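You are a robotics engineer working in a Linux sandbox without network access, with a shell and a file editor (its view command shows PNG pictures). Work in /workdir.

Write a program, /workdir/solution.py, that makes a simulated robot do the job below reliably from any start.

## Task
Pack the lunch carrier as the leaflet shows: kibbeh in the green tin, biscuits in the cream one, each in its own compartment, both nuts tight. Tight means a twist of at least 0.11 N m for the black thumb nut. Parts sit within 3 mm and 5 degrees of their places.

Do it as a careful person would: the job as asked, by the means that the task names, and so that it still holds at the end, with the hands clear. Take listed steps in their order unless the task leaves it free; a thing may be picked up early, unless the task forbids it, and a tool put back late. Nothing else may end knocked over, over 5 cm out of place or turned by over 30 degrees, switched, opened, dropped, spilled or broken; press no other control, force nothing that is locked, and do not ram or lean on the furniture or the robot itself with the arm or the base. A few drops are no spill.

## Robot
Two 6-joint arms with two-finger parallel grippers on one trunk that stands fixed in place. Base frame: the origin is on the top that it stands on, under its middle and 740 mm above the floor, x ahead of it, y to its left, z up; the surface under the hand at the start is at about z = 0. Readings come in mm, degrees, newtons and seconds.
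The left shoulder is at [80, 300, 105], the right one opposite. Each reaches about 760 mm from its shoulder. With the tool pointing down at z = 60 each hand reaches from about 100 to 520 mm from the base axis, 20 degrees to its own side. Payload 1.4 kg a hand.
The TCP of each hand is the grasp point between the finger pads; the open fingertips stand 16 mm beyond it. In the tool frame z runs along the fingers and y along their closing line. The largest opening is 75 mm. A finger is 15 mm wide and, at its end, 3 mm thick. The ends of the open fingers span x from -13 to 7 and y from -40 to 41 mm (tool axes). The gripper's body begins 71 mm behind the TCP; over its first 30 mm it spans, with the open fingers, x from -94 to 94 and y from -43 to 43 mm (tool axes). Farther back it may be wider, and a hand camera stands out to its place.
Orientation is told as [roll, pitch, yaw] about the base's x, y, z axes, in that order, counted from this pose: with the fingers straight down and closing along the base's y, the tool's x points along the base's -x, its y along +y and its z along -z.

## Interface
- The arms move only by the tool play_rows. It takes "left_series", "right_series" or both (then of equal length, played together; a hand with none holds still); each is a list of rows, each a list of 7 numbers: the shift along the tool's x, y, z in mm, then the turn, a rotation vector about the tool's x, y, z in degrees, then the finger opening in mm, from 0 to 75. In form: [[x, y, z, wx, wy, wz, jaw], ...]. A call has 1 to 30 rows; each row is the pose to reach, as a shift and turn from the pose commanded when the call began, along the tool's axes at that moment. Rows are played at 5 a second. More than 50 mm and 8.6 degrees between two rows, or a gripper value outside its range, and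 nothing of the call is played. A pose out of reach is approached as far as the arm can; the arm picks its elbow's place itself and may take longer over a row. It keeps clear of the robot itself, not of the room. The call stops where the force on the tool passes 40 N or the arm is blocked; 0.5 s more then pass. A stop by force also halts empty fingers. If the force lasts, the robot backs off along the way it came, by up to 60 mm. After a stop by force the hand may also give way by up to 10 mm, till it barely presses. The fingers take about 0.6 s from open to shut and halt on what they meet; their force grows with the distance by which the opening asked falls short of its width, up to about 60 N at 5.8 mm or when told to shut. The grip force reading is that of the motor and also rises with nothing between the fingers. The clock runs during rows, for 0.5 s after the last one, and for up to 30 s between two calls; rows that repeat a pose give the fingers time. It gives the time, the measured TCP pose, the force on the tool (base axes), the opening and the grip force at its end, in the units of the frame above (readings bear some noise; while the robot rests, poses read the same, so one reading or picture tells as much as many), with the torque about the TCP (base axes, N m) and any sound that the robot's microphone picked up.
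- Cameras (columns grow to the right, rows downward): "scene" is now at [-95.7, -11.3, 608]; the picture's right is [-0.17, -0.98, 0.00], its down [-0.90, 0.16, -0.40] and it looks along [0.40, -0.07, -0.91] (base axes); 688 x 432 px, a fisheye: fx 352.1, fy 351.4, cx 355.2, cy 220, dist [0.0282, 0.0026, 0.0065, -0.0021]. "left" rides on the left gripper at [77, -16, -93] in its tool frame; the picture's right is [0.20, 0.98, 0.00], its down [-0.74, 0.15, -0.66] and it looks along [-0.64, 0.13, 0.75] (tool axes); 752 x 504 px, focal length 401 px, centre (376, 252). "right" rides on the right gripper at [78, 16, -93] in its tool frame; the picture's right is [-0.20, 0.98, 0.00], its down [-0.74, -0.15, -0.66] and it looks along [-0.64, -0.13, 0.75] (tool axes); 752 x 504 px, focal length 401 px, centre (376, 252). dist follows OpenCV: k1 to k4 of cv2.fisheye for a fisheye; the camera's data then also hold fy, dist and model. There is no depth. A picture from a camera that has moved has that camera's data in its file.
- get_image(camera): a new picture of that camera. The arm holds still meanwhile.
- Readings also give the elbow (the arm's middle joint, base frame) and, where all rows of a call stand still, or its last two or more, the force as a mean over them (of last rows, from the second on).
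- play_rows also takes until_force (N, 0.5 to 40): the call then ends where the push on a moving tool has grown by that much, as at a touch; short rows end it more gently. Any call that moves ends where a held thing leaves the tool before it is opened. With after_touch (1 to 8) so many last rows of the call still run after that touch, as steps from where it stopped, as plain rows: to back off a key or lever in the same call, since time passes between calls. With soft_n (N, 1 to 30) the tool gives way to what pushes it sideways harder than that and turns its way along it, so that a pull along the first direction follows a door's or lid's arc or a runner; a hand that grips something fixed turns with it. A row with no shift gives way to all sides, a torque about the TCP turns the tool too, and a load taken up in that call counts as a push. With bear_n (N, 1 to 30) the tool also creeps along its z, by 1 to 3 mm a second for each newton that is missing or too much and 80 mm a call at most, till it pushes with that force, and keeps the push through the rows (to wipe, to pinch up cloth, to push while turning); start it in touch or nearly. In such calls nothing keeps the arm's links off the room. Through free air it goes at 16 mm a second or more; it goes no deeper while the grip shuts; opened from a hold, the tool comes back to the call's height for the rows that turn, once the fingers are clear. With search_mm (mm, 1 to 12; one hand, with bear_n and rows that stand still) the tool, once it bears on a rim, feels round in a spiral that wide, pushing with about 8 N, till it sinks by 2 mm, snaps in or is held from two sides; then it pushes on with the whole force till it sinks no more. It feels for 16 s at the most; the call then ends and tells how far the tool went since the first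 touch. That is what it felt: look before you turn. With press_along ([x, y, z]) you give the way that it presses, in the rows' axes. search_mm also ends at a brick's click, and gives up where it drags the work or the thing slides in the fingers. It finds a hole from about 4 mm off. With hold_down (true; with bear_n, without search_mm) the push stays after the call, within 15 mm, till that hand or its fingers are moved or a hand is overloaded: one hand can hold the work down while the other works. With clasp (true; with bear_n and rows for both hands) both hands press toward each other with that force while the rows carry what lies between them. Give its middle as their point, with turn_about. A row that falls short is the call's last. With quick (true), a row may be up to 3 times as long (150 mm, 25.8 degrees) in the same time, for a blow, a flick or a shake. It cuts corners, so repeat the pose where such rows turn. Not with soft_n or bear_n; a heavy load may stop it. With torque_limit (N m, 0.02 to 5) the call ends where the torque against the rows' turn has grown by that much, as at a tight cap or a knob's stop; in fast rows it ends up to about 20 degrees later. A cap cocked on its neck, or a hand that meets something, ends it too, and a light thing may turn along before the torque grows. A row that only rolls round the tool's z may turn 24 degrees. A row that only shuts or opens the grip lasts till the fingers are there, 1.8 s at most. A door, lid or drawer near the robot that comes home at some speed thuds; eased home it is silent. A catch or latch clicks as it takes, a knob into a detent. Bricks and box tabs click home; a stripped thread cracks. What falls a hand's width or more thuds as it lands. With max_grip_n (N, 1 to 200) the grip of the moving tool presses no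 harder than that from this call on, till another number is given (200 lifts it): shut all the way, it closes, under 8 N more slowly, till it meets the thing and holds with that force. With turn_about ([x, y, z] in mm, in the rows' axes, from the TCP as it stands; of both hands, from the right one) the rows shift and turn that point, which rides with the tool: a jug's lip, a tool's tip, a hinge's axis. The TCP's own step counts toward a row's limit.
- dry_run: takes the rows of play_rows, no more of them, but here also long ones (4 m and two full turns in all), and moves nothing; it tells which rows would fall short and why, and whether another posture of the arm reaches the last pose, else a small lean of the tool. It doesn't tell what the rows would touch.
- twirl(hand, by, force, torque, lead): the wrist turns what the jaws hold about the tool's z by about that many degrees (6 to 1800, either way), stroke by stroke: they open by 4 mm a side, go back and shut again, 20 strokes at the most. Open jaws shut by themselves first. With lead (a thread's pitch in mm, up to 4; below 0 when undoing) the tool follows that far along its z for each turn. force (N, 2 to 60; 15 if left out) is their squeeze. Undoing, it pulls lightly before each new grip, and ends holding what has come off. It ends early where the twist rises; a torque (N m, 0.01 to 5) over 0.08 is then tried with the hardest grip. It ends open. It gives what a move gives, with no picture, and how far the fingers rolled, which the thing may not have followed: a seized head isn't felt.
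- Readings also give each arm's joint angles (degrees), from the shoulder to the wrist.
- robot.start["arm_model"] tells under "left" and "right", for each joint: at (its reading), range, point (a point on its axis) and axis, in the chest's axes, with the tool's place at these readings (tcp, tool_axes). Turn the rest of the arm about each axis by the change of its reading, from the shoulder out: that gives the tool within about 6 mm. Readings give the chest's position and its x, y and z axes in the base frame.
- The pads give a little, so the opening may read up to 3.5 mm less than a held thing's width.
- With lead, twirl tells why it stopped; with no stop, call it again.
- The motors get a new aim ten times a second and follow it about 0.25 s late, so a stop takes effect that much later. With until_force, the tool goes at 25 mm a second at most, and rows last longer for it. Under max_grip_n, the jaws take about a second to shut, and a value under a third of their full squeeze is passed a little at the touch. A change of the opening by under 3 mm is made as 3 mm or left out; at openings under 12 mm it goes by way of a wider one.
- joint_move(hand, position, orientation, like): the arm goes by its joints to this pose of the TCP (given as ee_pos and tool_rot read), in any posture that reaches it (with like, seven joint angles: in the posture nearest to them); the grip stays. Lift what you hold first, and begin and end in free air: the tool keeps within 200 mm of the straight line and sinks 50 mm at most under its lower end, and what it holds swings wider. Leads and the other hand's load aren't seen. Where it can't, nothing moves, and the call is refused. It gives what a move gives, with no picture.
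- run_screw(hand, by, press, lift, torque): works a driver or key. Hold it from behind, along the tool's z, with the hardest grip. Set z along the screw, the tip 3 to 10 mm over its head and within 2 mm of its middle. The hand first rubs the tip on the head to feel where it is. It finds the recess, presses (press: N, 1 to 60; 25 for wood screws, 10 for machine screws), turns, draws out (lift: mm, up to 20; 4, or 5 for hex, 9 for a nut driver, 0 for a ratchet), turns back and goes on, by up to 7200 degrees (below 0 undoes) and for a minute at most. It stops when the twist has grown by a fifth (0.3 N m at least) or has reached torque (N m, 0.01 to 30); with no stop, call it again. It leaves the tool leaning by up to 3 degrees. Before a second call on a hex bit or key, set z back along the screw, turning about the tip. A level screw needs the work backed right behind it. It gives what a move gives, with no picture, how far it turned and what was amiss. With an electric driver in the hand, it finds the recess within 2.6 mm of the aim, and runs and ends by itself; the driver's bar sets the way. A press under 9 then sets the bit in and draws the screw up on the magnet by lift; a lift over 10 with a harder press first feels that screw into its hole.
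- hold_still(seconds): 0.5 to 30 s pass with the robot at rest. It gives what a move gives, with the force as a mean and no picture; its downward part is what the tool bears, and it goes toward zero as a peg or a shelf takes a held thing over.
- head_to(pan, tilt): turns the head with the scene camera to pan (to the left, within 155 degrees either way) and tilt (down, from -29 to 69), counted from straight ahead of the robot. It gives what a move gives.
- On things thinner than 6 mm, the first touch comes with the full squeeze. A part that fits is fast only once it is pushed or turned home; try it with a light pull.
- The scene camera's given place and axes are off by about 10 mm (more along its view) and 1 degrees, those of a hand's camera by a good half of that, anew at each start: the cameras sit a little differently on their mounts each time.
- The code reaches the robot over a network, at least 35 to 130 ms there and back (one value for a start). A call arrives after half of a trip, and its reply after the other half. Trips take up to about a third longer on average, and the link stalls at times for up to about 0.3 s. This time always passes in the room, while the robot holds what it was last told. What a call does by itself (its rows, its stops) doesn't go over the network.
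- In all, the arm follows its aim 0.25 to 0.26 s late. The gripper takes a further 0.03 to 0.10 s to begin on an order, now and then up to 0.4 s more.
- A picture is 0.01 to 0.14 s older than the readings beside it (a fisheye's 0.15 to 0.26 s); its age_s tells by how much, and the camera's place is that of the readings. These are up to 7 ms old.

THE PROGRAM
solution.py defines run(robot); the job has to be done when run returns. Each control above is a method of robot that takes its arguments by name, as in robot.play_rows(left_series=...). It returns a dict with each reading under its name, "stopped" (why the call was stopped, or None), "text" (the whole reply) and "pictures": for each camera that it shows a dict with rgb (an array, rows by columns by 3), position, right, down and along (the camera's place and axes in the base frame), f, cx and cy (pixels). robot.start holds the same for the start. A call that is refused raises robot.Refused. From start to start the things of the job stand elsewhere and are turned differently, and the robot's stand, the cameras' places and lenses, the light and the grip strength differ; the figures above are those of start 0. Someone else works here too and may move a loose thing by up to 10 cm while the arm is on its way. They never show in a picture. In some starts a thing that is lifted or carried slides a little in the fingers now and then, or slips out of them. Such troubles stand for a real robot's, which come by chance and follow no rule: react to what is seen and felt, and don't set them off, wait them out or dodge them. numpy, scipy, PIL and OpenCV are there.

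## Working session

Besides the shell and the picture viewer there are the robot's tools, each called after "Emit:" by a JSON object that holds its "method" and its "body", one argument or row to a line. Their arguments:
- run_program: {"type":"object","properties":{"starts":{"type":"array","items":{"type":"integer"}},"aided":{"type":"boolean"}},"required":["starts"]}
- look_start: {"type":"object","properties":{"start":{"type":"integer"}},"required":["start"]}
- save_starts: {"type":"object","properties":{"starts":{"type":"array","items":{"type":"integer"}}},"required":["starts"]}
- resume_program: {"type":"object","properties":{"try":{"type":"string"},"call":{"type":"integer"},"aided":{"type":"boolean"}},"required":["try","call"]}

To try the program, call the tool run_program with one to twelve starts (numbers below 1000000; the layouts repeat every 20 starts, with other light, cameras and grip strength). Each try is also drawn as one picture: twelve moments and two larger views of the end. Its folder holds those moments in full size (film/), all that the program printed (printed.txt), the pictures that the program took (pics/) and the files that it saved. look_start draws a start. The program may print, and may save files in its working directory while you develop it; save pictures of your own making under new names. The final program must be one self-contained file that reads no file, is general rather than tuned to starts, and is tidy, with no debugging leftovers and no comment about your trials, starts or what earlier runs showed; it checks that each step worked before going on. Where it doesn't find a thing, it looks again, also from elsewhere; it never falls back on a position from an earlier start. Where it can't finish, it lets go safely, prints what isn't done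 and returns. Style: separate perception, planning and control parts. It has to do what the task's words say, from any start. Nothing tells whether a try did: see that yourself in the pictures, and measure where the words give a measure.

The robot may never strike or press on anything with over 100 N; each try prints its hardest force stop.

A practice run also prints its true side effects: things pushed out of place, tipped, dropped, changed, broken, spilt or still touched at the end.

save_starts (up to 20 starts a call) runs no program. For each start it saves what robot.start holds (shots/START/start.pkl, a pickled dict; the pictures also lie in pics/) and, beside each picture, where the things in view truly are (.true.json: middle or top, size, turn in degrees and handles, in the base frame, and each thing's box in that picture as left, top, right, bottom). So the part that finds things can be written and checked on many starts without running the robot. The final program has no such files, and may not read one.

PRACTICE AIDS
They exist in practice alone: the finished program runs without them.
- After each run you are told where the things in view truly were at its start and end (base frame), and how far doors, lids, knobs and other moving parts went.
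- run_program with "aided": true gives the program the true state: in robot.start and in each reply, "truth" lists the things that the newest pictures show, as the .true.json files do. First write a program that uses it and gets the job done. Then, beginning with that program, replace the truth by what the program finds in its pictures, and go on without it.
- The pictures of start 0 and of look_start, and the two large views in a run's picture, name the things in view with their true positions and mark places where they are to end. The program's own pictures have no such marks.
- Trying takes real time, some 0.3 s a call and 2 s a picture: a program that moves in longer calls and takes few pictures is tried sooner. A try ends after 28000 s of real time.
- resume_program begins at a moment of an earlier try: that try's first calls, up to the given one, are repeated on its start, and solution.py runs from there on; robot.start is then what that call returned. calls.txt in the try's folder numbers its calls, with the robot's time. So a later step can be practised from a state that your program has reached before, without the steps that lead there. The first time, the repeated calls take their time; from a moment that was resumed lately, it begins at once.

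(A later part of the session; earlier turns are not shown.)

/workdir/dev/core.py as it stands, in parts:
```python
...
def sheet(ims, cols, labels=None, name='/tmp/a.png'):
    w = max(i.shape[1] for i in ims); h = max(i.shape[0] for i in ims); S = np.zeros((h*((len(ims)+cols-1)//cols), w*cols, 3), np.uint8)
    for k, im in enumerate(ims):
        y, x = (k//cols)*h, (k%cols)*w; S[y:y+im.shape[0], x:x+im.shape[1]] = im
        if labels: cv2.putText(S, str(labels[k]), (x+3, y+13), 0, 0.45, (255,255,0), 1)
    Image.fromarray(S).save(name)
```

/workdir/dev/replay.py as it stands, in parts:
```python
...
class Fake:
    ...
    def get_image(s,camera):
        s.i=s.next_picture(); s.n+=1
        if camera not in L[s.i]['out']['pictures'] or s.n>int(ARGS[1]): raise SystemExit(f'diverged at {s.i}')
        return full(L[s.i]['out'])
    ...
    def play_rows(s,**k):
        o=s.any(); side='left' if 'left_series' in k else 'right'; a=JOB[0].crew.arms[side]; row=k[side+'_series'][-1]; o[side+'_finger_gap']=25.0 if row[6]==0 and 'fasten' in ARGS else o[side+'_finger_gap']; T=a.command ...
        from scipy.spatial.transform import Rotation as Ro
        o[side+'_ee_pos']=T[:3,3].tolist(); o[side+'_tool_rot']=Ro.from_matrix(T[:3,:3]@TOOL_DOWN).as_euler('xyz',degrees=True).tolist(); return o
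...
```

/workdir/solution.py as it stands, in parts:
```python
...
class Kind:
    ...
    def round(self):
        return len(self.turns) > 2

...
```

```bash
cd /workdir && wc -l runs/047_start111/calls.txt runs/047_start109/calls.txt && grep -n get_image runs/047_start111/calls.txt | awk '{printf "%s:%s:%s ", $1,$2,$0~/scene/?"S":($0~/left/?"L":"R")} END {print ""}' | cut -c1-6000; ls runs/047_start111/pics | head -8; head -c 600 runs/047_start111/calls.txt; ls runs/047_start111
```

```text
  2696 runs/047_start111/calls.txt
  1797 runs/047_start109/calls.txt
  4493 total
5:5:9.6:R 8:8:24.4:R 11:11:28.3:R 14:14:32.4:R 17:17:37.2:R 20:20:40.2:R 23:23:43.8:R 26:26:49.8:R 29:29:53.1:R 33:33:76.5:R 36:36:80.0:R 39:39:85.0:R 42:42:90.3:R 45:45:96.1:R 48:48:100.1:R 51:51:104.4:R 54:54:109.8:R 57:57:132.3:R 60:60:138.9:R 63:63:165.5:R 81:81:181.1:R 84:84:188.0:R 89:89:192.3:R 95:95:197.2:R 106:106:207.4:R 141:141:237.6:R 146:146:252.4:R 149:149:285.1:R 163:163:297.7:R 166:166:304.8:R 174:174:311.3:R 179:179:315.2:R 185:185:319.8:R 207:207:338.6:R 211:211:348.4:R 214:214:366.8:R 228:228:379.5:R 231:231:386.3:R 238:238:391.9:R 259:259:409.6:R 264:264:423.2:R 267:267:455.9:R 281:281:468.7:R 284:284:473.3:R 290:290:478.1:R 311:311:496.2:R 315:315:501.8:R 318:318:534.5:R 331:331:546.5:R 334:334:552.0:R 340:340:556.7:R 362:362:575.4:R 366:366:583.6:R 369:369:592.1:R 388:388:608.7:R 391:391:615.6:R 395:395:619.1:R 407:407:630.3:R 427:427:648.9:R 432:432:662.1:R 435:435:681.7:R 486:486:733.9:R 489:489:741.3:R 492:492:766.9:R 543:543:817.0:R 546:546:823.7:R 549:549:834.7:R 600:600:886.2:R 603:603:894.3:R 606:606:926.9:R 658:658:980.5:R 661:661:988.3:R 664:664:1012.0:R 717:717:1068.4:R 720:720:1075.3:R 723:723:1107.3:R 773:773:1158.8:R 776:776:1167.5:R 779:779:1190.9:R 831:831:1245.2:R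 834:834:1252.7:R 837:837:1257.3:R 889:889:1310.9:R 892:892:1320.0:R 894:894:1348.0:R 897:897:1355.0:R 900:900:1388.7:R 902:902:1392.5:R 905:905:1400.0:R 908:908:1407.7:R 911:911:1412.4:R 914:914:1420.8:R 917:917:1440.2:R 969:969:1492.7:R 972:972:1500.2:R 975:975:1508.4:R 978:978:1513.3:R 981:981:1521.7:R 984:984:1541.9:R 986:986:1547.8:R 989:989:1555.0:R 992:992:1559.9:R 1044:1044:1613.9:R 1048:1048:1624.7:R 1051:1051:1631.9:R 1054:1054:1640.7:R 1057:1057:1645.4:R 1109:1109:1700.3:R 1112:1112:1707.5:R 1115:1115:1712.6:R 1159:1159:1758.5:R 1162:1162:1765.8:R 1165:1165:1771.0:R 1209:1209:1817.4:R 1212:1212:1824.6:R 1215:1215:1830.2:R 1259:1259:1875.7:R 1260:1260:1876.7:R 1263:1263:1882.4:R 1266:1266:1890.7:R 1271:1271:1903.7:R 1276:1276:1917.1:R 1279:1279:1923.0:R 1323:1323:1970.8:R 1324:1324:1971.9:R 1327:1327:1977.7:R 1330:1330:1985.9:R 1335:1335:1998.6:R 1340:1340:2011.9:R 1342:1342:2016.0:R 1343:1343:2017.0:R 1346:1346:2022.6:R 1349:1349:2031.0:R 1354:1354:2043.9:R 1359:1359:2057.6:R 1362:1362:2062.5:R 1406:1406:2106.3:R 1407:1407:2107.4:R 1410:1410:2112.8:R 1413:1413:2121.2:R 1418:1418:2134.1:R 1423:1423:2147.3:R 1425:1425:2151.3:R 1426:1426:2152.4:R 1429:1429:2158.0:R 1432:1432:2166.3:R 1437:1437:2179.1:R 1440:1440:2182.2:R 1445:1445:2195.9:R 1447:1447:2200.4:R 1448:1448:2201.3:R 1451:1451:2207.0:R 1454:1454:2215.4:R 1459:1459:2228.1:R 1464:1464:2241.8:R 1467:1467:2246.8:R 1511:1511:2289.4:R 1515:1515:2302.0:R 1521:1521:2307.0:R 1543:1543:2325.9:R 1547:1547:2334.9:R 1550:1550:2340.7:R 1553:1553:2349.0:R 1558:1558:2361.7:R 1561:1561:2364.4:R 1566:1566:2377.4:R 1569:1569:2381.9:R 1572:1572:2388.3:R 1574:1574:2393.4:R 1575:1575:2394.6:R 1578:1578:2400.7:R 1581:1581:2408.9:R 1585:1585:2418.7:R 1588:1588:2427.2:R 1590:1590:2432.0:R 1591:1591:2433.0:R 1594:1594:2438.9:R 1597:1597:2447.2:R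 1600:1600:2454.1:R 1601:1601:2455.0:R 1604:1604:2460.7:R 1607:1607:2468.9:R 1611:1611:2476.8:R 1615:1615:2485.7:R 1618:1618:2488.5:R 1621:1621:2493.3:R 1624:1624:2499.0:R 1627:1627:2504.7:R 1630:1630:2512.3:R 1633:1633:2516.5:R 1680:1680:2566.4:R 1681:1681:2567.4:R 1684:1684:2572.8:R 1687:1687:2581.0:R 1691:1691:2590.4:R 1695:1695:2599.2:R 1699:1699:2608.2:R 1702:1702:2612.9:R 1705:1705:2617.2:R 1752:1752:2667.0:R 1753:1753:2668.1:R 1756:1756:2673.6:R 1759:1759:2681.8:R 1763:1763:2691.4:R 1766:1766:2694.2:R 1769:1769:2697.0:R 1772:1772:2701.9:R 1775:1775:2706.3:R 1822:1822:2754.4:R 1823:1823:2755.4:R 1826:1826:2761.1:R 1829:1829:2769.6:R 1833:1833:2779.1:R 1836:1836:2785.4:R 1839:1839:2793.1:R 1840:1840:2794.2:R 1843:1843:2799.9:R 1846:1846:2808.2:R 1850:1850:2818.0:R 1853:1853:2823.2:R 1857:1857:2833.2:R 1859:1859:2837.8:R 1863:1863:2847.7:R 1866:1866:2852.1:R 1913:1913:2902.4:R 1914:1914:2903.5:R 1917:1917:2909.3:R 1920:1920:2917.7:R 1924:1924:2927.3:R 1927:1927:2931.6:R 1930:1930:2935.9:R 1976:1976:2983.7:R 1977:1977:2984.8:R 1980:1980:2990.7:R 1983:1983:2998.9:R 1987:1987:3008.6:R 1990:1990:3012.7:R 1993:1993:3017.1:R 2039:2039:3066.3:R 2040:2040:3067.4:R 2043:2043:3073.1:R 2046:2046:3081.5:R 2050:2050:3091.1:R 2053:2053:3093.8:R 2056:2056:3099.0:R 2059:2059:3103.4:R 2105:2105:3152.3:R 2106:2106:3153.3:R 2109:2109:3158.7:R 2112:2112:3167.1:R 2116:2116:3176.5:R 2119:2119:3185.2:R 2121:2121:3190.2:R 2122:2122:3191.2:R 2125:2125:3197.1:R 2128:2128:3205.5:R 2132:2132:3215.5:R 2135:2135:3223.4:R 2137:2137:3228.2:R 2138:2138:3229.2:R 2141:2141:3234.8:R 2144:2144:3243.1:R 2148:2148:3253.0:R 2153:2153:3267.2:R 2156:2156:3275.0:R 2157:2157:3276.1:R 2160:2160:3282.0:R 2163:2163:3290.5:R 2167:2167:3300.3:R 2170:2170:3306.1:R 2172:2172:3312.4:R 2173:2173:3313.4:R 2176:2176:3319.2:R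 2179:2179:3327.5:R 2183:2183:3337.3:R 2186:2186:3342.7:R 2189:2189:3349.3:R 2191:2191:3354.0:R 2194:2194:3363.1:R 2197:2197:3368.2:R 2243:2243:3418.5:R 2244:2244:3419.6:R 2247:2247:3425.3:R 2250:2250:3433.7:R 2254:2254:3443.2:R 2257:2257:3448.5:R 2260:2260:3454.9:R 2262:2262:3459.7:R 2265:2265:3468.8:R 2268:2268:3473.4:R 2314:2314:3523.0:R 2315:2315:3524.1:R 2318:2318:3529.9:R 2321:2321:3538.2:R 2325:2325:3547.8:R 2328:2328:3556.3:R 2330:2330:3561.2:R 2331:2331:3562.2:R 2334:2334:3568.2:R 2337:2337:3576.5:R 2341:2341:3586.4:R 2344:2344:3591.3:R 2347:2347:3595.8:R 2393:2393:3643.9:R 2394:2394:3644.8:R 2397:2397:3650.4:R 2400:2400:3658.6:R 2404:2404:3668.2:R 2407:2407:3673.1:R 2410:2410:3678.1:R 2457:2457:3727.1:R 2458:2458:3728.1:R 2461:2461:3733.7:R 2464:2464:3741.9:R 2468:2468:3751.5:R 2471:2471:3756.5:R 2474:2474:3762.2:R 2476:2476:3766.9:R 2479:2479:3774.6:R 2481:2481:3779.7:R 2482:2482:3780.7:R 2485:2485:3786.5:R 2488:2488:3794.8:R 2492:2492:3804.6:R 2495:2495:3809.5:R 2498:2498:3814.2:R 2545:2545:3865.6:R 2546:2546:3866.6:R 2549:2549:3872.2:R 2552:2552:3880.4:R 2556:2556:3890.0:R 2559:2559:3892.7:R 2562:2562:3897.8:R 2565:2565:3902.3
000_left.json
000_left.png
000_right.json
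000_right.png
000_scene.json
000_scene.png
006_scene.json
006_scene.png
1 3.5 s play_rows
2 7.0 s play_rows
3 8.4 s head_to
4 9.5 s hold_still
5 9.6 s get_image
6 23.1 s play_rows
7 24.3 s hold_still
8 24.4 s get_image
9 27.1 s play_rows
10 28.2 s hold_still
11 28.3 s get_image
12 31.2 s play_rows
13 32.3 s hold_still
14 32.4 s get_image
15 36.0 s play_rows
16 37.1 s hold_still
17 37.2 s get_image
18 38.9 s play_rows
19 40.1 s hold_still
20 40.2 s get_image
21 42.5 s play_rows
22 43.6 s hold_still
23 43.8 s get_image
24 48.5 s play_rows
25 49.6 s hold_still
26 49.8 s get_image
27 51.9 s play_rows
28 53.0 s hold_still
29 53.1 s get_image
30 72.1 s play_rows
31 75.2calls.txt
film
film.png
pics
printed.txt
solution.py
```

```bash
cd /workdir && cat src/g_control.py; sed -n 432,492p runs/047_start111/calls.txt | tr '\n' ';'; ls runs/047_start111/pics | sed -n 9,140p | grep png | tr '\n' ' '; cat runs/047_start111/printed.txt
```

```text
# ======================================================================================
# Control
# ======================================================================================

class Trouble(Exception):
    """A step did not go as planned."""


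class Halt(Trouble):
    """The robot ended a move early."""


class Arm:
    """Moves one arm. Poses are true ones, unless they are called readings or commands."""

    ROW = np.array([30.0, 6.5])
    ROWS_PER_CALL = 26

    def __init__(self, robot, side):
        self.robot, self.side = robot, side
        self.calibration = Calibration(side)
        self.kinematics = self.calibration.kinematics
        self.note(robot.start)
        self.command = self.reading
        self.calibration.home = self.joints
        self.jaw = 75.0
        self.hold = None

    def note(self, reply):
        roll, pitch, yaw = reply[f"{self.side}_tool_rot"]
        self.reading = pose_of(about_z(yaw) @ about_y(pitch) @ about_x(roll) @ TOOL_DOWN, reply[f"{self.side}_ee_pos"])
        self.gap = float(reply[f"{self.side}_finger_gap"])
        self.squeeze = float(reply[f"{self.side}_finger_force"])
        self.moment = float(reply[f"{self.side}_moment"][2])

    @property
    def joints(self):
        return self.kinematics.solve(self.reading)

    @property
    def pose(self):
        return self.calibration.true_pose(self.reading)

    def reading_for(self, pose):
        joints = self.calibration.joints_for(pose)
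        if joints is None:
            raise Trouble(f"the {self.side} arm does not reach that far")
        return self.kinematics.forward(joints)

    def play(self, commands, jaws=None, **options):
        """Plays commanded poses, each with an opening, and raises Halt if the robot ends them early."""
        rows = list(zip(commands, jaws or itertools.repeat(self.jaw)))
        for first in range(0, len(rows), self.ROWS_PER_CALL):
            batch = rows[first:first + self.ROWS_PER_CALL]
            series = [[*untwist(inverse(self.command) @ command).tolist(), float(jaw)] for command, jaw in batch]
            try:
                reply = self.robot.play_rows(**{f"{self.side}_series": series}, **options)
            except self.robot.Refused as refusal:
                raise Halt(str(refusal)) from refusal
            self.note(reply)
            self.command, self.jaw = batch[-1]
            reason = reply["stopped"] or next((f"{key}: {reply[key]}" for key in reply if "out of reach" in key), None)
            if reason or apart(self.command, self.reading, 15, 5):
                self.command = self.reading
            if reason:
                raise Halt(reason)

    def travel(self, postures, jaw=None):
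        """Goes through postures, easing off and in."""
        postures = [self.kinematics.solve(self.command), *postures]
        joints = np.concatenate([np.linspace(first, second, 20) for first, second in zip(postures, postures[1:])])
        poses = [self.kinematics.forward(posture) for posture in joints]
        effort = np.cumsum([0] + [np.max(gap_between(*pair) / self.ROW) + 1e-6 for pair in zip(poses, poses[1:])])
        count = int(effort[-1]) + 3
        strides = np.minimum(np.minimum(np.arange(count), np.arange(count)[::-1]) + 1, 3)
        marks = np.cumsum(strides) / strides.sum() * effort[-1]
        rows = np.stack([np.interp(marks, effort, column) for column in joints.T], 1)
        self.play([self.kinematics.forward(row) for row in rows], [jaw] * count if jaw else None)

    def move(self, pose, step=10.0):
        """Goes a short way in a straight line, allowing for the present lag."""
        end = nudged(self.command, nudge_between(self.reading, self.reading_for(pose)))
        count = int(np.max(np.array(gap_between(self.command, end)) / (step, 4))) + 1
        self.play([blend(self.command, end, (index + 1) / count) for index in range(count)])

    def rise(self, height):
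        self.move(shift(z=height) @ self.pose)

    def descend(self, goal, step=3.0):
        """Goes down the vertical through a pose, steering by the readings; tells how far above it that ended."""
        height = self.pose[2, 3] - goal[2, 3]
        marks = [self.reading_for(shift(z=above) @ goal) for above in np.linspace(height, 0, int(abs(height) / step) + 2)]
        for here, ahead in zip(marks, marks[1:]):
            error = nudge_between(self.reading, here)
            if -error[2] > 2.4 + 0.04 * (marks[0][2, 3] - here[2, 3]):
                break
            self.play([nudged(self.command, error * [0.7, 0.7, 0, 0.7, 0.7, 0.7] + nudge_between(here, ahead))])
        return self.pose[2, 3] - goal[2, 3]

    def rub(self, goal):
        """Slides what is held round on what has caught it, in widening circles, till it sinks to a pose; or False."""
        for radius in (1.5, 2.5, 3.5, 4.5):
            caught = self.pose[2, 3] - goal[2, 3]
            middle = self.reading_for(shift(z=caught - 2.5) @ goal)
            circle = [nudged(middle, np.array([radius * np.cos(angle), radius * np.sin(angle), 0, 0, 0, np.sin(2.5 * angle)]))
                      for angle in np.radians(np.arange(0, 721, 40))]
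            self.play(circle + [middle])
            if self.pose[2, 3] - goal[2, 3] < caught - 1.2 and self.descend(goal, 2.0) < 2.6:
                return True
        return False

    @property
    def lag(self):
        """How far the command lies beyond the reading."""
        return nudge_between(self.reading, self.command)

    def sweep(self, poses, lag, **options):
        """Goes through poses, allowing for a lag that changes from the present one to this."""
        shares = np.minimum(np.arange(1, len(poses) + 1) / 4, 1)
        self.play([nudged(self.reading_for(pose), self.lag + share * (lag - self.lag)) for pose, share in zip(poses, shares)],
                  **options)

    def open(self, jaw, **options):
        try:
            self.play([self.command], [jaw], **options)
        except Halt as halt:
            if "left the tool" not in str(halt):
                raise

    def grip(self, handling):
        """Shuts the fingers; False if they miss."""
        if handling.brittle:
            return self.feel_for(handling)
        self.open(0, max_grip_n=handling.force)
        return self.feels(handling)

    def feel_for(self, handling):
        """Shuts the fingers a little more at each try, from well open, till they just press; False if they miss.

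        The gripper goes by whole millimetres from where it truly is, and makes up with a jerk for a shortfall
        of half a millimetre, so the opening is asked wider by a little less than that.
        """
        jaw, spare = handling.gaps[1] - 0.5, 0.38
        while jaw > handling.gaps[0] + 0.5:
            gap = self.gauge(handling)
            jaw = gap - int(gap - jaw + 1.2)
            self.open(jaw + spare)
            if self.squeeze > 1.4:
                return True
            if self.gap > jaw + 0.6:
                jaw, spare = jaw + 1, spare - 0.12
        return False

    def gauge(self, handling):
        """Opens the fingers and tells how far, finer than it reads: each opening falls otherwise on the sensor's steps."""
        gaps = []
        for more in (2, 7, 1, 4, 0):
            self.open(self.gap + round(handling.release + more - self.gap), max_grip_n=handling.force)
            gaps.append(self.gap)
        errors = wrap(np.array(gaps) - self.gap, 1.0)
        return self.gap + (errors.min() + errors.max()) / 2

    def feels(self, handling):
        """Whether the fingers read as they do on such a thing."""
        return handling.gaps[0] <= self.gap <= handling.gaps[1]

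    def shot(self):
        self.note(self.robot.hold_still(seconds=0.5))
        return Shot(self.robot.get_image(camera=self.side)["pictures"][self.side], self.reading, self.gap)

    def look(self):
        return self.calibration.picture(self.shot())


class Crew:
    """Both arms: one works, along clear routes, while the other is parked or looks on."""

    def __init__(self, robot, scene):
        self.arms = {side: Arm(robot, side) for side in SIDES}
        self.scene = scene
        self.planner = Planner(scene, {side: arm.calibration for side, arm in self.arms.items()})

    @property
    def joints(self):
        return {side: arm.joints for side, arm in self.arms.items()}

    def partner(self, arm):
        return next(other for other in self.arms.values() if other is not arm)

    @contextlib.contextmanager
    def attempt(self, arm, pose=None):
        """Tells the planner if a step toward this pose fails, or else where, so that it tries another way next."""
        try:
            yield
        except Trouble as trouble:
            self.planner.setbacks[arm.side].append((arm.pose if pose is None else pose, "would meet" in str(trouble)))
            raise

    def lead(self, arm, joints, jaw=None):
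        load = None if arm.hold is None else (self.scene.held.shape, arm.hold)
        room = self.planner.room(arm.side, beside=self.partner(arm).joints)
        route = room.route(arm.joints, joints, round(max(jaw or 0, arm.gap)), load)
        if route is None:
            raise Trouble(f"the {arm.side} arm has no clear way")
        arm.travel(route[1:], jaw)

    def park(self, *sides):
        for side in sides or SIDES:
            if np.abs(self.arms[side].joints - PARKED).max() > 3:
                self.lead(self.arms[side], PARKED)

    def go(self, arm, joints, jaw=None):
        self.park(self.partner(arm).side)
        self.lead(arm, joints, jaw)

    def reach(self, arm, pose, jaw=None):
        joints = arm.calibration.joints_for(pose)
        if arm.kinematics.margin(joints) < -1:
            raise Trouble(f"the {arm.side} arm does not reach that far")
        self.go(arm, joints, jaw)
432 662.1 s get_image;433 680.4 s play_rows;434 681.5 s hold_still;435 681.7 s get_image;436 682.7 s play_rows;437 683.5 s play_rows;438 684.3 s play_rows;439 685.2 s play_rows;440 686.0 s play_rows;441 686.8 s play_rows;442 687.7 s play_rows;443 688.5 s play_rows;444 689.3 s play_rows;445 690.1 s play_rows;446 691.0 s play_rows;447 691.8 s play_rows;448 692.6 s play_rows;449 693.6 s play_rows;450 695.0 s play_rows;451 695.8 s play_rows;452 697.1 s play_rows;453 698.2 s play_rows;454 699.0 s play_rows;455 700.0 s play_rows;456 701.4 s play_rows;457 702.4 s play_rows;458 703.5 s play_rows;459 704.5 s play_rows;460 705.5 s play_rows;461 706.5 s play_rows;462 707.9 s play_rows;463 708.7 s play_rows;464 709.7 s play_rows;465 710.7 s play_rows;466 711.6 s play_rows;467 712.4 s play_rows;468 713.2 s play_rows;469 714.3 s play_rows;470 715.3 s play_rows;471 716.3 s play_rows;472 717.3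 s play_rows;473 718.4 s play_rows;474 719.2 s play_rows;475 720.2 s play_rows;476 721.4 s play_rows;477 722.4 s play_rows;478 723.5 s play_rows;479 724.3 s play_rows;480 725.6 s play_rows;481 726.5 s play_rows;482 727.5 s play_rows;483 728.5 s play_rows;484 730.1 s play_rows;485 733.8 s play_rows;486 733.9 s get_image;487 740.0 s play_rows;488 741.1 s hold_still;489 741.3 s get_image;490 765.5 s play_rows;491 766.7 s hold_still;492 766.9 s get_image;010_left.png 014_left.png 017_left.png 021_left.png 024_left.png 028_left.png 032_left.png 035_left.png 040_right.png 044_right.png 048_right.png 052_right.png 056_right.png 059_right.png 063_right.png 067_right.png 071_scene.png 074_left.png 078_left.png 097_left.png 1016_scene.png 1019_right.png 101_left.png 1022_right.png 1025_scene.png 1028_right.png 1031_right.png 1033_scene.png 1036_right.png 1039_right.png 106_left.png 1091_scene.png 1095_right.png 1098_scene.png 1101_right.png 1104_right.png 113_left.png 1156_scene.png 1159_right.png 1162_right.png 1206_scene.png 1209_right.png 1212_right.png 124_left.png 1256_scene.png 1259_right.png 1262_right.png 1306_scene.png 1307_scene.png 1310_scene.png 1313_scene.png 1318_left.png 1323_right.png 1326_right.png 1370_scene.png 1371_scene.png 1374_scene.png 1377_scene.png 1382_left.png 1387_right.png 1389_scene.png 1390_scene.png 1393_scene.png 1396_scene.png 1401_left.png 1406_right.png Stopped, as the biscuit lies otherwise than it seemed. Not done: 1 x lid not packed, 1 x handle not packed, 3 x biscuit not packed, 2 x nut not packed, nuts not tightened.
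```

```bash
cd /workdir && ls runs/047_start111/pics | grep png | sort -n | sed -n 55,100p | tr '\n' ' '; grep -n "HANDLING" -A14 src/f_planning.py | head -60; cat runs/047_start111/pics/074_left.json; cat dev/tail.py
```

```text
395_left.png 399_left.png 403_left.png 422_left.png 425_left.png 429_left.png 442_left.png 462_left.png 468_right.png 471_right.png 524_scene.png 527_right.png 530_right.png 583_scene.png 586_right.png 589_right.png 641_scene.png 644_right.png 647_right.png 700_scene.png 703_right.png 706_right.png 760_scene.png 763_right.png 766_right.png 817_scene.png 820_right.png 823_right.png 876_scene.png 879_right.png 882_right.png 935_scene.png 938_right.png 940_scene.png 943_right.png 946_right.png 948_scene.png 951_right.png 954_right.png 957_scene.png 960_right.png 963_right.png 1016_scene.png 1019_right.png 1022_right.png 1025_scene.png 29:TIN_HANDLING = Handling(((0, -20, 90), (-20, 0, 0)), 6.5, (-12, 0, 12, 24, 34), (0.8, 5), 20, 16, blindness=2.0)
30:HANDLING = {GREEN_TIN: TIN_HANDLING, CREAM_TIN: TIN_HANDLING,
31-            KIBBEH: Handling(ON_AXIS, 7, (-20, 0, 12, 24, 34), (28, 36), 46, 40, force=4, drop=2),
32-            BISCUIT: Handling(ON_AXIS, 4.5, (-20, 0, 12, 24, 34), (30.4, 36), 46, 39, brittle=True, drop=3.5),
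33-            LID: Handling(ON_AXIS, 13, (0, 12, 24, 34), (17, 25), 44, 34, blindness=0.7),
34-            HANDLE: Handling(ON_AXIS, 34, (0, 12, 24, 34, 44), (12, 18), 38, 30),
35-            NUT: Handling(ON_AXIS, 6, (-38, -30, -15, 0, 15, 25, 35), (22, 28), 42, 36)}
36-TIPPING_LEANS = (-38, -30, -15, 0, 15, 30, 38)
37-RIGHTED = 24.0
38-PARKED = np.array([-35.0, -30, 75, 80, 90, 0])
39-HOVER = 9.0
40-STROKE_STEP = 8.0
41-DEAD_END = 1000.0
42-
43-
44-def grasp_at(point, yaw, lean, depth=5.0):
--
53:    handling = HANDLING[kind]
54-    poses = [grasp_at(np.array([x, y, 0.0]), yaw, lean) for x, y, yaw in handling.holds for lean in handling.leans]
55-    return [shift(z=handling.tip_height - finger_shape(0).lowest(pose)) @ pose for pose in poses]
56-
57-
58-def lying_grasps(thing):
59-    """The tool's poses, in the thing's axes, from which it can be righted.
60-
61-    A small thing is tipped about the fingers' closing line, and where room is short they may take it a little askew;
62-    the handle is taken by its grip, and the hand is laid over.
63-    """
64-    if thing.kind is HANDLE:
65-        heading, waist, leans, yaws = yaw_of(thing.pose), thing.heart, (-24, -12, 0, 12, 24, 34), (0, 180)
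66-    else:
67-        heading, waist, leans = bearing(thing.pose[:3, 2]), apply(thing.pose, [0, 0, 13.3]), TIPPING_LEANS
--
92:    return [frame.pose @ shift(z=height) @ goal @ inverse(hold) for height in (rise + 7, rise, HANDLING[seat.kind].drop)]
93-
94-
95-def held_across(goal, hold):
96-    """Whether the hand camera looks across the posts' line, and so sees both posts, when a part is at its goal."""
97-    return abs(wrap(yaw_of(goal @ inverse(hold)), 180)) > 45
98-
99-
100-def segment_distances(points, segments):
101-    """For each segment, given by its two ends, the distance of each point."""
102-    offsets, ways = points - segments[:, :1], segments[:, 1:] - segments[:, :1]
103-    shares = np.clip((offsets * ways).sum(-1) / length(ways) ** 2, 0, 1)
104-    return length(offsets - shares[..., None] * ways)
105-
106-
--
296:        gap = HANDLING[thing.kind].opening
297-        grasps = standing_grasps(thing.kind) if thing.standing else lying_grasps(thing)
298-        turns = [upright((0, 0, 0), turn) for turn in (thing.kind.turns if thing.standing else (0,))]
299-        for side in SIDES:
300-            room = self.room(side, without or thing, daring)
301-            for number, grasp in enumerate(grasps):
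302-                options = [(self.detour(side, joints, way[1]), way, turn @ grasp)
303-                           for turn in turns for way in [way_to(thing, turn @ grasp)]
304-                           if finger_shape(gap).lowest(way[-1]) > thing.bottom + 2]
305-                cost, chosen = room.cheapest(options, gap)
306-                if chosen is not None:
{"position": [73.5, 132.0, 162.6], "right": [-0.2044, 0.972, -0.1161], "down": [0.4218, 0.1944, 0.8856], "along": [0.8834, 0.1321, -0.4497], "f": 401.1, "cx": 376.0, "cy": 252.0, "age_s": 0.109}
# ---------------- development only ----------------
import pickle, time, traceback, sys
np.set_printoptions(suppress=True, precision=1, linewidth=200)
class Logged:
    def __init__(s, robot):
        s._r = robot; s.start = robot.start; s.Refused = robot.Refused; s.log = [dict(call='start', kw={}, out=s._strip(robot.start))]; s.truth = robot.start.get('truth'); s.time = 0
    def _strip(s, o):
        o = dict(o); o.pop('text', None) if not o.get('stopped') else None
        if o.get('pictures'): o['pictures'] = {k: {a: b for a, b in p.items() if a != 'rgb'} for k, p in o['pictures'].items()}
        return o
    def __getattr__(s, name):
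        f = getattr(s._r, name)
        def call(**kw):
            try: o = f(**kw)
            except s._r.Refused as e:
                s.log.append(dict(call=name, kw=kw, refused=str(e))); trace('REFUSED', e); raise
            for p in (o.get('pictures') or {}).values(): p['call'] = len(s.log)
            s.log.append(dict(call=name, kw=kw, out=s._strip(o))); s.time = o.get('time_s', s.time)
            if o.get('truth'): s.truth = o['truth']
            odd = {k: v for k, v in o.items() if v and (k in ('stopped', 'heard') or 'reach' in k)}
            if odd: trace('!!', odd)
            return o
        return call
    def things(s, name):
        t = s.truth or []; t = t['things'] if isinstance(t, dict) else t
        return [x for x in t if name in x['name']]
TRACE = open('trace.txt', 'w'); FITS = []; T0 = time.time()
def trace(*a): print(len(R.log)-1, f'{R.time:.0f}s', *a, file=TRACE, flush=True)
import base64
TN = {'frame': 'frame', 'green tin': 'enamel', 'cream tin': 'enamel', 'lid': 'lid', 'handle': 'handle', 'kibbeh': 'kibbeh', 'biscuit': 'biscuit', 'nut': 'nut'}
def versus(t):
    c = [x for x in R.things(TN[t.kind.name])]
    if not c: return f'{t.kind.name} {t.middle} t{tilt_of(t.pose):.0f}'
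    x = min(c, key=lambda x: length(x['centre']-t.middle))
    return f"{t.kind.name} err{t.middle-x['centre']}" + ('' if t.kind.round else f" y{wrap(yaw_of(t.pose)-x['yaw'],180):.1f}") + f" t{tilt_of(t.pose):.1f}/{x['tilt']}"
_pinit = Picture.__init__
def _pi(self, shot, *a, **k): _pinit(self, shot, *a, **k); self.call = shot.get('call', 0)
Picture.__init__ = _pi
_fit = fit
def fit(picture, things, doubt, others=()):
    before = [t.pose for t in things]; r = _fit(picture, things, doubt, others); who = sys._getframe(1).f_code.co_name
    if isinstance(things[0].kind, Kind):
        hand = picture.distortion is None
        FITS.append(dict(call=picture.call, who=who, pose=picture.pose, tool=picture.blockers[0][1] if hand else None, gap=2*picture.blockers[0][0].solids[0].corners[:, 1].min() if hand else 0, kinds=[t.kind.name for t in things], before=before,
                         after=[t.pose for t in things], others=[(t.kind.name, t.pose) for t in others], doubt=doubt, match=r.match, evidence=r.evidence))
        if who == 'fit_swung': FITS[-1]['who'] = who = sys._getframe(2).f_code.co_name; who = FITS[-1]['who'] = sys._getframe(3).f_code.co_name if who == 'refit' else who
        if hand and who not in ('observe', '<listcomp>', 'merit') and (who != 'identify' or r.overall > .45): trace(f' fit{len(FITS)-1}', who, f'm{r.overall:.2f}', versus(things[0]), *([versus(things[-1])] if len(things) > 1 else []))
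    return r
def traced(cls, name, after=None, before=None):
    f = getattr(cls, name)
    def g(self, *a, **k):
        if before: trace(name, before(self, *a, **k))
        try: r = f(self, *a, **k)
        except Exception as e:
            if not getattr(e, 'told', 0): trace('TROUBLE' if isinstance(e, Trouble) else 'ERROR', name, repr(e)[:300]); e.told = 1
            raise
        if after: trace(name, after(self, r, *a, **k))
        return r
    setattr(cls, name, g)
def snap(name):
    j = JOB[0]; car = j.scene.carrier
    SNAPS[len(R.log)-1] = dict(name=name, arms={s: dict(errors=a.calibration.errors, mount=a.calibration.mount, command=a.command, jaw=a.jaw, hold=a.hold) for s, a in j.crew.arms.items()}, head=j.lookout.head_error,
        loose=[(t.kind.name, t.pose, t.doubt) for t in j.scene.loose], held=j.scene.held and (j.scene.held.kind.name, j.scene.held.pose, None), clutter=j.scene.clutter,
        frame=car and car.frame.pose, seats=car and [(s.pose, s.thing is not None) for s in car.seats])
    return name
SNAPS = {}; JOB = []
_jinit = Job.__init__
def _ji(self, robot): _jinit(self, robot); JOB.append(self)
Job.__init__ = _ji
traced(Lookout, 'take_stock', lambda s, r, p: '; '.join(versus(t) for t in s.scene.things))
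traced(Lookout, 'search', None, lambda s, k: k.name)
traced(Adjustment, 'observe', lambda s, r, c, *a: f'{c.side} {r} {c.errors}')
traced(Packer, 'advance', None, lambda s, k: snap(k.name))
traced(Packer, 'choose', lambda s, r, t, j: f'{r.side} lean{180-tilt_of(r.thing.pose@r.grasp):.0f} cost{r.cost:.1f} at{r.thing.middle}')
traced(Packer, 'seat', None, lambda s, arm, seat, goal: f'{seat.pose[:3,3]} heading{yaw_of(goal@inverse(arm.hold)@pose_of(TOOL_DOWN)):.0f}')
traced(Packer, 'set_down', None, lambda s, arm: '')
traced(Arm, 'descend', lambda s, r, goal, *a: f'left {r:.1f} err{nudge_between(goal, s.pose)}')
traced(Arm, 'rub', lambda s, r, goal: f'{r} err{nudge_between(goal, s.pose)}')
traced(Packer, 'insert', lambda s, r, arm, seat, seated: f'{r} {untwist(inverse(seat.pose)@s.scene.carrier.local(s.scene.held.pose))[:3]}')
traced(Arm, 'grip', lambda s, r, h: f'jaw{s.jaw} gap{s.gap} f{s.squeeze}')
traced(Fastener, 'measure', lambda s, r, *a: f'h{s.height:.2f} y{r:.1f} z{s.place[2]:.1f} off{(inverse(s.seat.thing.pose)@s.arm.pose@inverse(s.threading.grasp))[:3,3]} ' + ' '.join(f"{x['name'][:5]}{x['centre']}y{x['yaw']}" for n in ('nut', 'frame') for x in R.things(n) if n != 'nut' or length(x['centre']-s.seat.thing.middle) < 20))
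traced(Fastener, 'stroke', lambda s, r, yaws, torque: f"{r} {torque} M{R.log[-1]['out'][s.arm.side+'_moment']} F{R.log[-1]['out'][s.arm.side+'_force']}")
traced(Fastener, 'approach', lambda s, r: f'{s.arm.side} lean{180-tilt_of(s.threading.grasp):.0f} x{len(s.threading.yaws)} lags {s.lags[0]} {s.lags[1]}', lambda s: snap('fasten'))
def restore(job, text):
    S = pickle.loads(base64.b64decode(text)); KN = {k.name: k for k in KINDS}; sc = job.scene
    sc.clutter = S['clutter']; sc.loose = [Thing(KN[k], T, d) for k, T, d in S['loose']]; sc.held = S['held'] and Thing(KN[S['held'][0]], S['held'][1]); sc.carrier = Carrier(Thing(FRAME, S['frame']))
    for seat, (T, full) in zip(sc.carrier.seats, S['seats']): seat.pose = T; seat.thing = Thing(seat.kind, T) if full else None
    sc.carrier.loosen(); job.lookout.head_error = S['head']
    for s, a in job.crew.arms.items():
        x = S['arms'][s]; a.calibration.errors = x['errors']; a.calibration.mount = x['mount']; a.command = x['command']; a.jaw = x['jaw']; a.hold = x['hold']
traced(Carrier, 'accept', lambda s, r, seat, t: f'{r} {untwist(inverse(seat.pose)@s.local(t.pose))}')
def relative(sc): return untwist(inverse(shift(z=LID_TOP if sc.held.kind is HANDLE else 0))@sc.carrier.local(sc.held.pose))
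traced(Scene, 'cross_check', lambda s, r, *a: f'{r} rel{relative(s)} frame y{yaw_of(s.carrier.frame.pose):.1f}', lambda s, *a: f'rel{relative(s)} frame y{yaw_of(s.carrier.frame.pose):.1f}')
traced(Packer, 'call_observer', lambda s, r, arm: r and f'{r.side} at{r.pose[:3,3]} holder{arm.pose[:3,3]} q{r.joints}')
traced(Lookout, 'search_carrier', None, lambda s, k: k.name)
traced(Job, 'recover', None, lambda s, t: repr(t)[:150])
traced(Job, 'give_up', None, lambda s: '')
traced(Fastener, 'tighten', lambda s, r, *a: f'{r}')
_run = run
def run(robot):
    global R
    R = Logged(robot)
    try: (globals().get('experiment') or _run)(R)
    except Exception: trace(traceback.format_exc()[-900:]); print(traceback.format_exc()[-300:])
    finally:
        trace(f'END real {time.time()-T0:.0f}s cpu {time.process_time():.0f}s'); pickle.dump(R.log, open('log.pkl', 'wb')); pickle.dump((FITS, SNAPS), open('fits.pkl', 'wb'))
```

```bash
cd /workdir && cat > dev/sheet2.py <<'E'
import sys, cv2, numpy as np, glob, os
run=sys.argv[1]; cols=int(sys.argv[2]); w=int(sys.argv[3]); ims=[]
for n in sys.argv[4:]:
    f=glob.glob(f'runs/{run}/pics/{int(n):03d}_*.png')[0]; im=cv2.imread(f); im=cv2.resize(im,(w,int(w*504/752)),interpolation=cv2.INTER_AREA)
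    cv2.putText(im,os.path.basename(f)[:-4],(4,16),0,0.55,(0,255,255),2); ims.append(im)
while len(ims)%cols: ims.append(ims[0]*0)
cv2.imwrite('/tmp/sheet.png',np.vstack([np.hstack(ims[i:i+cols]) for i in range(0,len(ims),cols)]))
E
python dev/sheet2.py 047_start111 3 520 468 471 524 527 530 589 647 706 766; cp /tmp/sheet.png /tmp/s111.png; ls runs/047_start109/pics | grep png | sort -n | tail -n +95 | head -120 | tr '\n' ' '; grep get_image runs/047_start109/calls.txt | awk '$2>1300 && $2<1950 {printf "%s:%s ", $1,$2}'
```

```text
854_left.png 875_left.png 881_right.png 884_right.png 896_right.png 899_right.png 904_right.png 916_right.png 922_left.png 925_left.png 939_left.png 943_left.png 945_right.png 949_left.png 951_right.png 957_left.png 959_right.png 972_left.png 974_right.png 977_left.png 983_left.png 985_right.png 987_left.png 993_left.png 1011_right.png 1014_right.png 1029_right.png 1034_right.png 1036_left.png 1041_right.png 1043_left.png 1048_right.png 1050_left.png 1060_right.png 1062_left.png 1067_right.png 1069_left.png 1074_right.png 1076_left.png 1085_right.png 1087_left.png 1098_left.png 1105_left.png 1108_left.png 1119_left.png 1122_left.png 1127_left.png 1133_left.png 1148_left.png 1152_left.png 1163_left.png 1167_left.png 1170_left.png 1174_left.png 1185_left.png 1188_left.png 1193_left.png 1206_left.png 1210_left.png 1223_left.png 1227_left.png 1242_left.png 1246_left.png 1258_left.png 1262_left.png 1278_left.png 1281_left.png 1283_scene.png 1286_left.png 1288_left.png 1290_scene.png 1292_left.png 1295_left.png 1297_left.png 1301_left.png 1305_left.png 1308_left.png 1312_left.png 1315_left.png 1318_left.png 1321_left.png 1324_left.png 1326_scene.png 1328_left.png 1331_left.png 1338_left.png 1342_left.png 1346_left.png 1350_left.png 1353_left.png 1356_left.png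 1360_left.png 1363_left.png 1367_left.png 1370_left.png 1373_left.png 1376_left.png 1378_scene.png 1381_left.png 1383_scene.png 1386_scene.png 1389_scene.png 1393_left.png 1395_scene.png 1396_scene.png 1399_scene.png 1402_scene.png 1406_left.png 1408_scene.png 1409_scene.png 1412_scene.png 1415_scene.png 1419_left.png 1422_left.png 1426_right.png 1430_right.png 1434_right.png 1438_left.png 1441_left.png 1445_right.png 890:1304.3 894:1315.0 896:1316.4 900:1319.4 902:1321.0 908:1325.7 910:1327.1 923:1337.8 925:1339.5 928:1341.9 934:1360.3 936:1362.0 938:1363.6 943:1380.3 961:1409.6 964:1412.7 978:1453.7 983:1468.8 985:1470.2 990:1474.1 992:1475.8 997:1479.7 999:1481.0 1009:1488.8 1011:1490.7 1016:1495.0 1018:1496.3 1023:1500.3 1025:1502.1 1034:1509.3 1036:1511.1 1047:1520.8 1053:1535.2 1056:1540.0 1067:1549.9 1070:1554.1 1075:1557.9 1081:1562.2 1096:1588.9 1100:1591.7 1111:1600.0 1115:1603.4 1118:1608.9 1121:1612.9 1132:1623.1 1135:1630.1 1140:1633.9 1153:1659.3 1157:1662.2 1170:1687.4 1174:1690.2 1188:1716.2 1192:1719.0 1204:1743.5 1208:1746.4 1224:1774.4 1227:1777.1 1229:1780.5 1232:1786.5 1234:1787.8 1236:1791.0 1238:1798.3 1241:1804.2 1243:1805.7 1247:1814.4 1250:1816.6 1253:1823.0 1257:1827.2 1260:1830.7 1263:1833.0 1266:1834.8 1269:1837.2 1271:1842.1 1273:1850.3 1276:1857.2 1283:1862.5 1287:1865.5 1291:1868.7 1295:1872.5 1298:1879.7 1301:1882.8 1304:1885.9 1307:1889.0 1310:1892.1 1313:1899.8 1316:1903.6 1319:1906.8 1321:1911.9 1324:1918.1 1326:1921.4 1329:1926.8 1332:1934.7 1336:1942.7 1338:1947.3 1339:1949.1 
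```

View /tmp/s111.png

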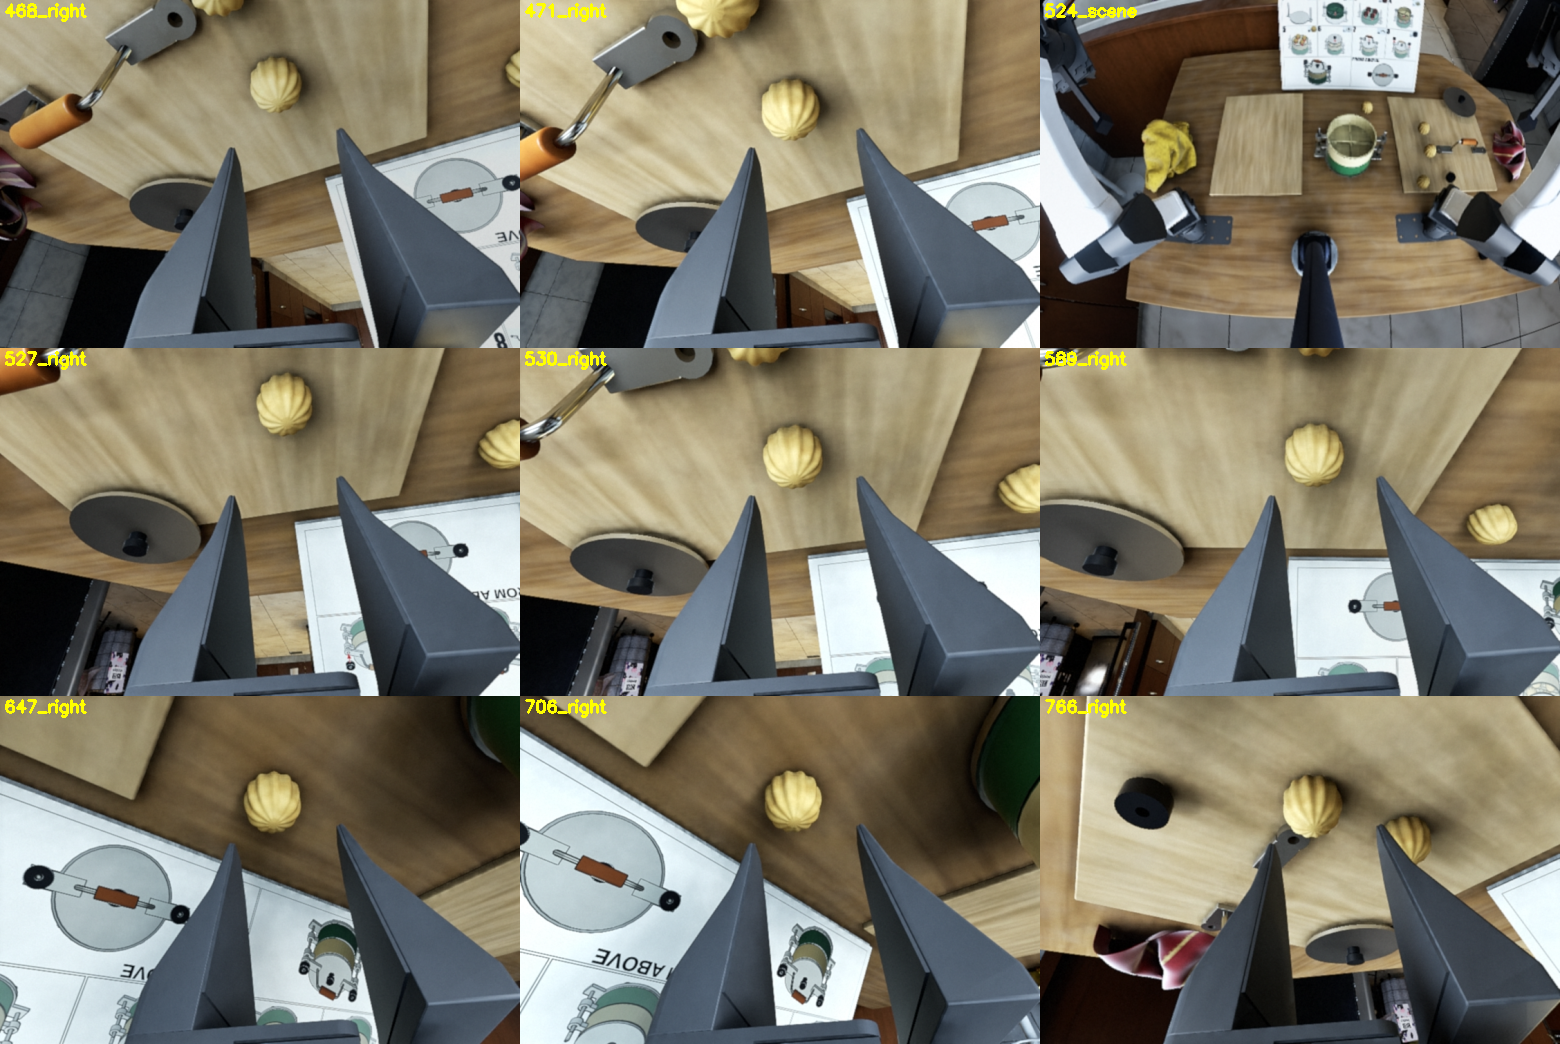

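```bash
cd /workdir && cat > /tmp/probe.py <<'E'
import numpy as np
def run(robot):
    s=robot.start
    print({k:v for k,v in s.items() if k.startswith('right')})
    r=robot.get_image(camera='right')
    t=r.get('truth'); t=t['things'] if isinstance(t,dict) else t
    print([ (x['name'],x.get('centre'),x.get('size')) for x in t if 'biscuit' in x['name'] or 'board' in x['name']])
    gap=s['right_finger_gap']
    def op(j,**k):
        r=robot.play_rows(right_series=[[0,0,0,0,0,0,float(j)]],**k); return r['right_finger_gap'],r['right_finger_force']
    jaw,spare=35.5,0.38
    while jaw>28.5:
        gaps=[]
        for more in (2,7,1,4,0):
            gap,f=op(gap+round(39+more-gap),max_grip_n=20); gaps.append(gap)
        e=(np.array(gaps)-gap+.5)%1-.5; g=gap+(e.min()+e.max())/2
        jaw=g-int(g-jaw+1.2)
        gap,f=op(jaw+spare)
        print(np.round(gaps,2),'gauge',round(g,2),'jaw',round(jaw,2),'->',gap,f)
        if gap<33: robot.get_image(camera='right')
        if f>1.4: break
        if gap>jaw+.6: jaw,spare=jaw+1,spare-.12
    r=robot.get_image(camera='right')
    t=r.get('truth'); t=t['things'] if isinstance(t,dict) else t
    print([ (x['name'],x.get('centre'),x.get('size')) for x in t if 'biscuit' in x['name']])
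E
sed -n 1,28p src/f_planning.py; cp solution.py /tmp/final_047_check.py; cmp solution.py /tmp/final_047.py; cp /tmp/probe.py solution.py; python dev/sheet2.py 047_start109 4 400 1098 1105 1108 1119 1122 1127 1133 1148 1152 1163 1167 1170 1174 1185 1188 1193 1206 1210 1223 1227; cp /tmp/sheet.png /tmp/s109a.png; python dev/sheet2.py 047_start109 4 400 1242 1246 1258 1262 1278 1281 1283 1286 1288 1290 1292 1295 1297 1301 1305 1308 1312 1315 1318 1321 1324 1326 1328 1331 1338 1342 1346 1350; cp /tmp/sheet.png /tmp/s109b.png
```

```text
# ======================================================================================
# Planning
# ======================================================================================

@dataclass
class Handling:
    """How the fingers take a kind of thing.

    holds are the places for the pads, as x, y and the tool's yaw in the thing's axes; tip_height is that
    of the fingertips above its underside; gaps are the least and the most that the fingers read on it;
    force limits their squeeze, and on brittle things they feel their way; food is let go a little above
    its seat, by drop; blindness is the cost of seating a part with only one post in view.
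    """
    holds: tuple
    tip_height: float
    leans: tuple
    gaps: tuple
    opening: int
    release: int
    force: float = 200.0
    brittle: bool = False
    drop: float = 0.0
    blindness: float = 0.0


ON_AXIS = ((0, 0, 0),)
```

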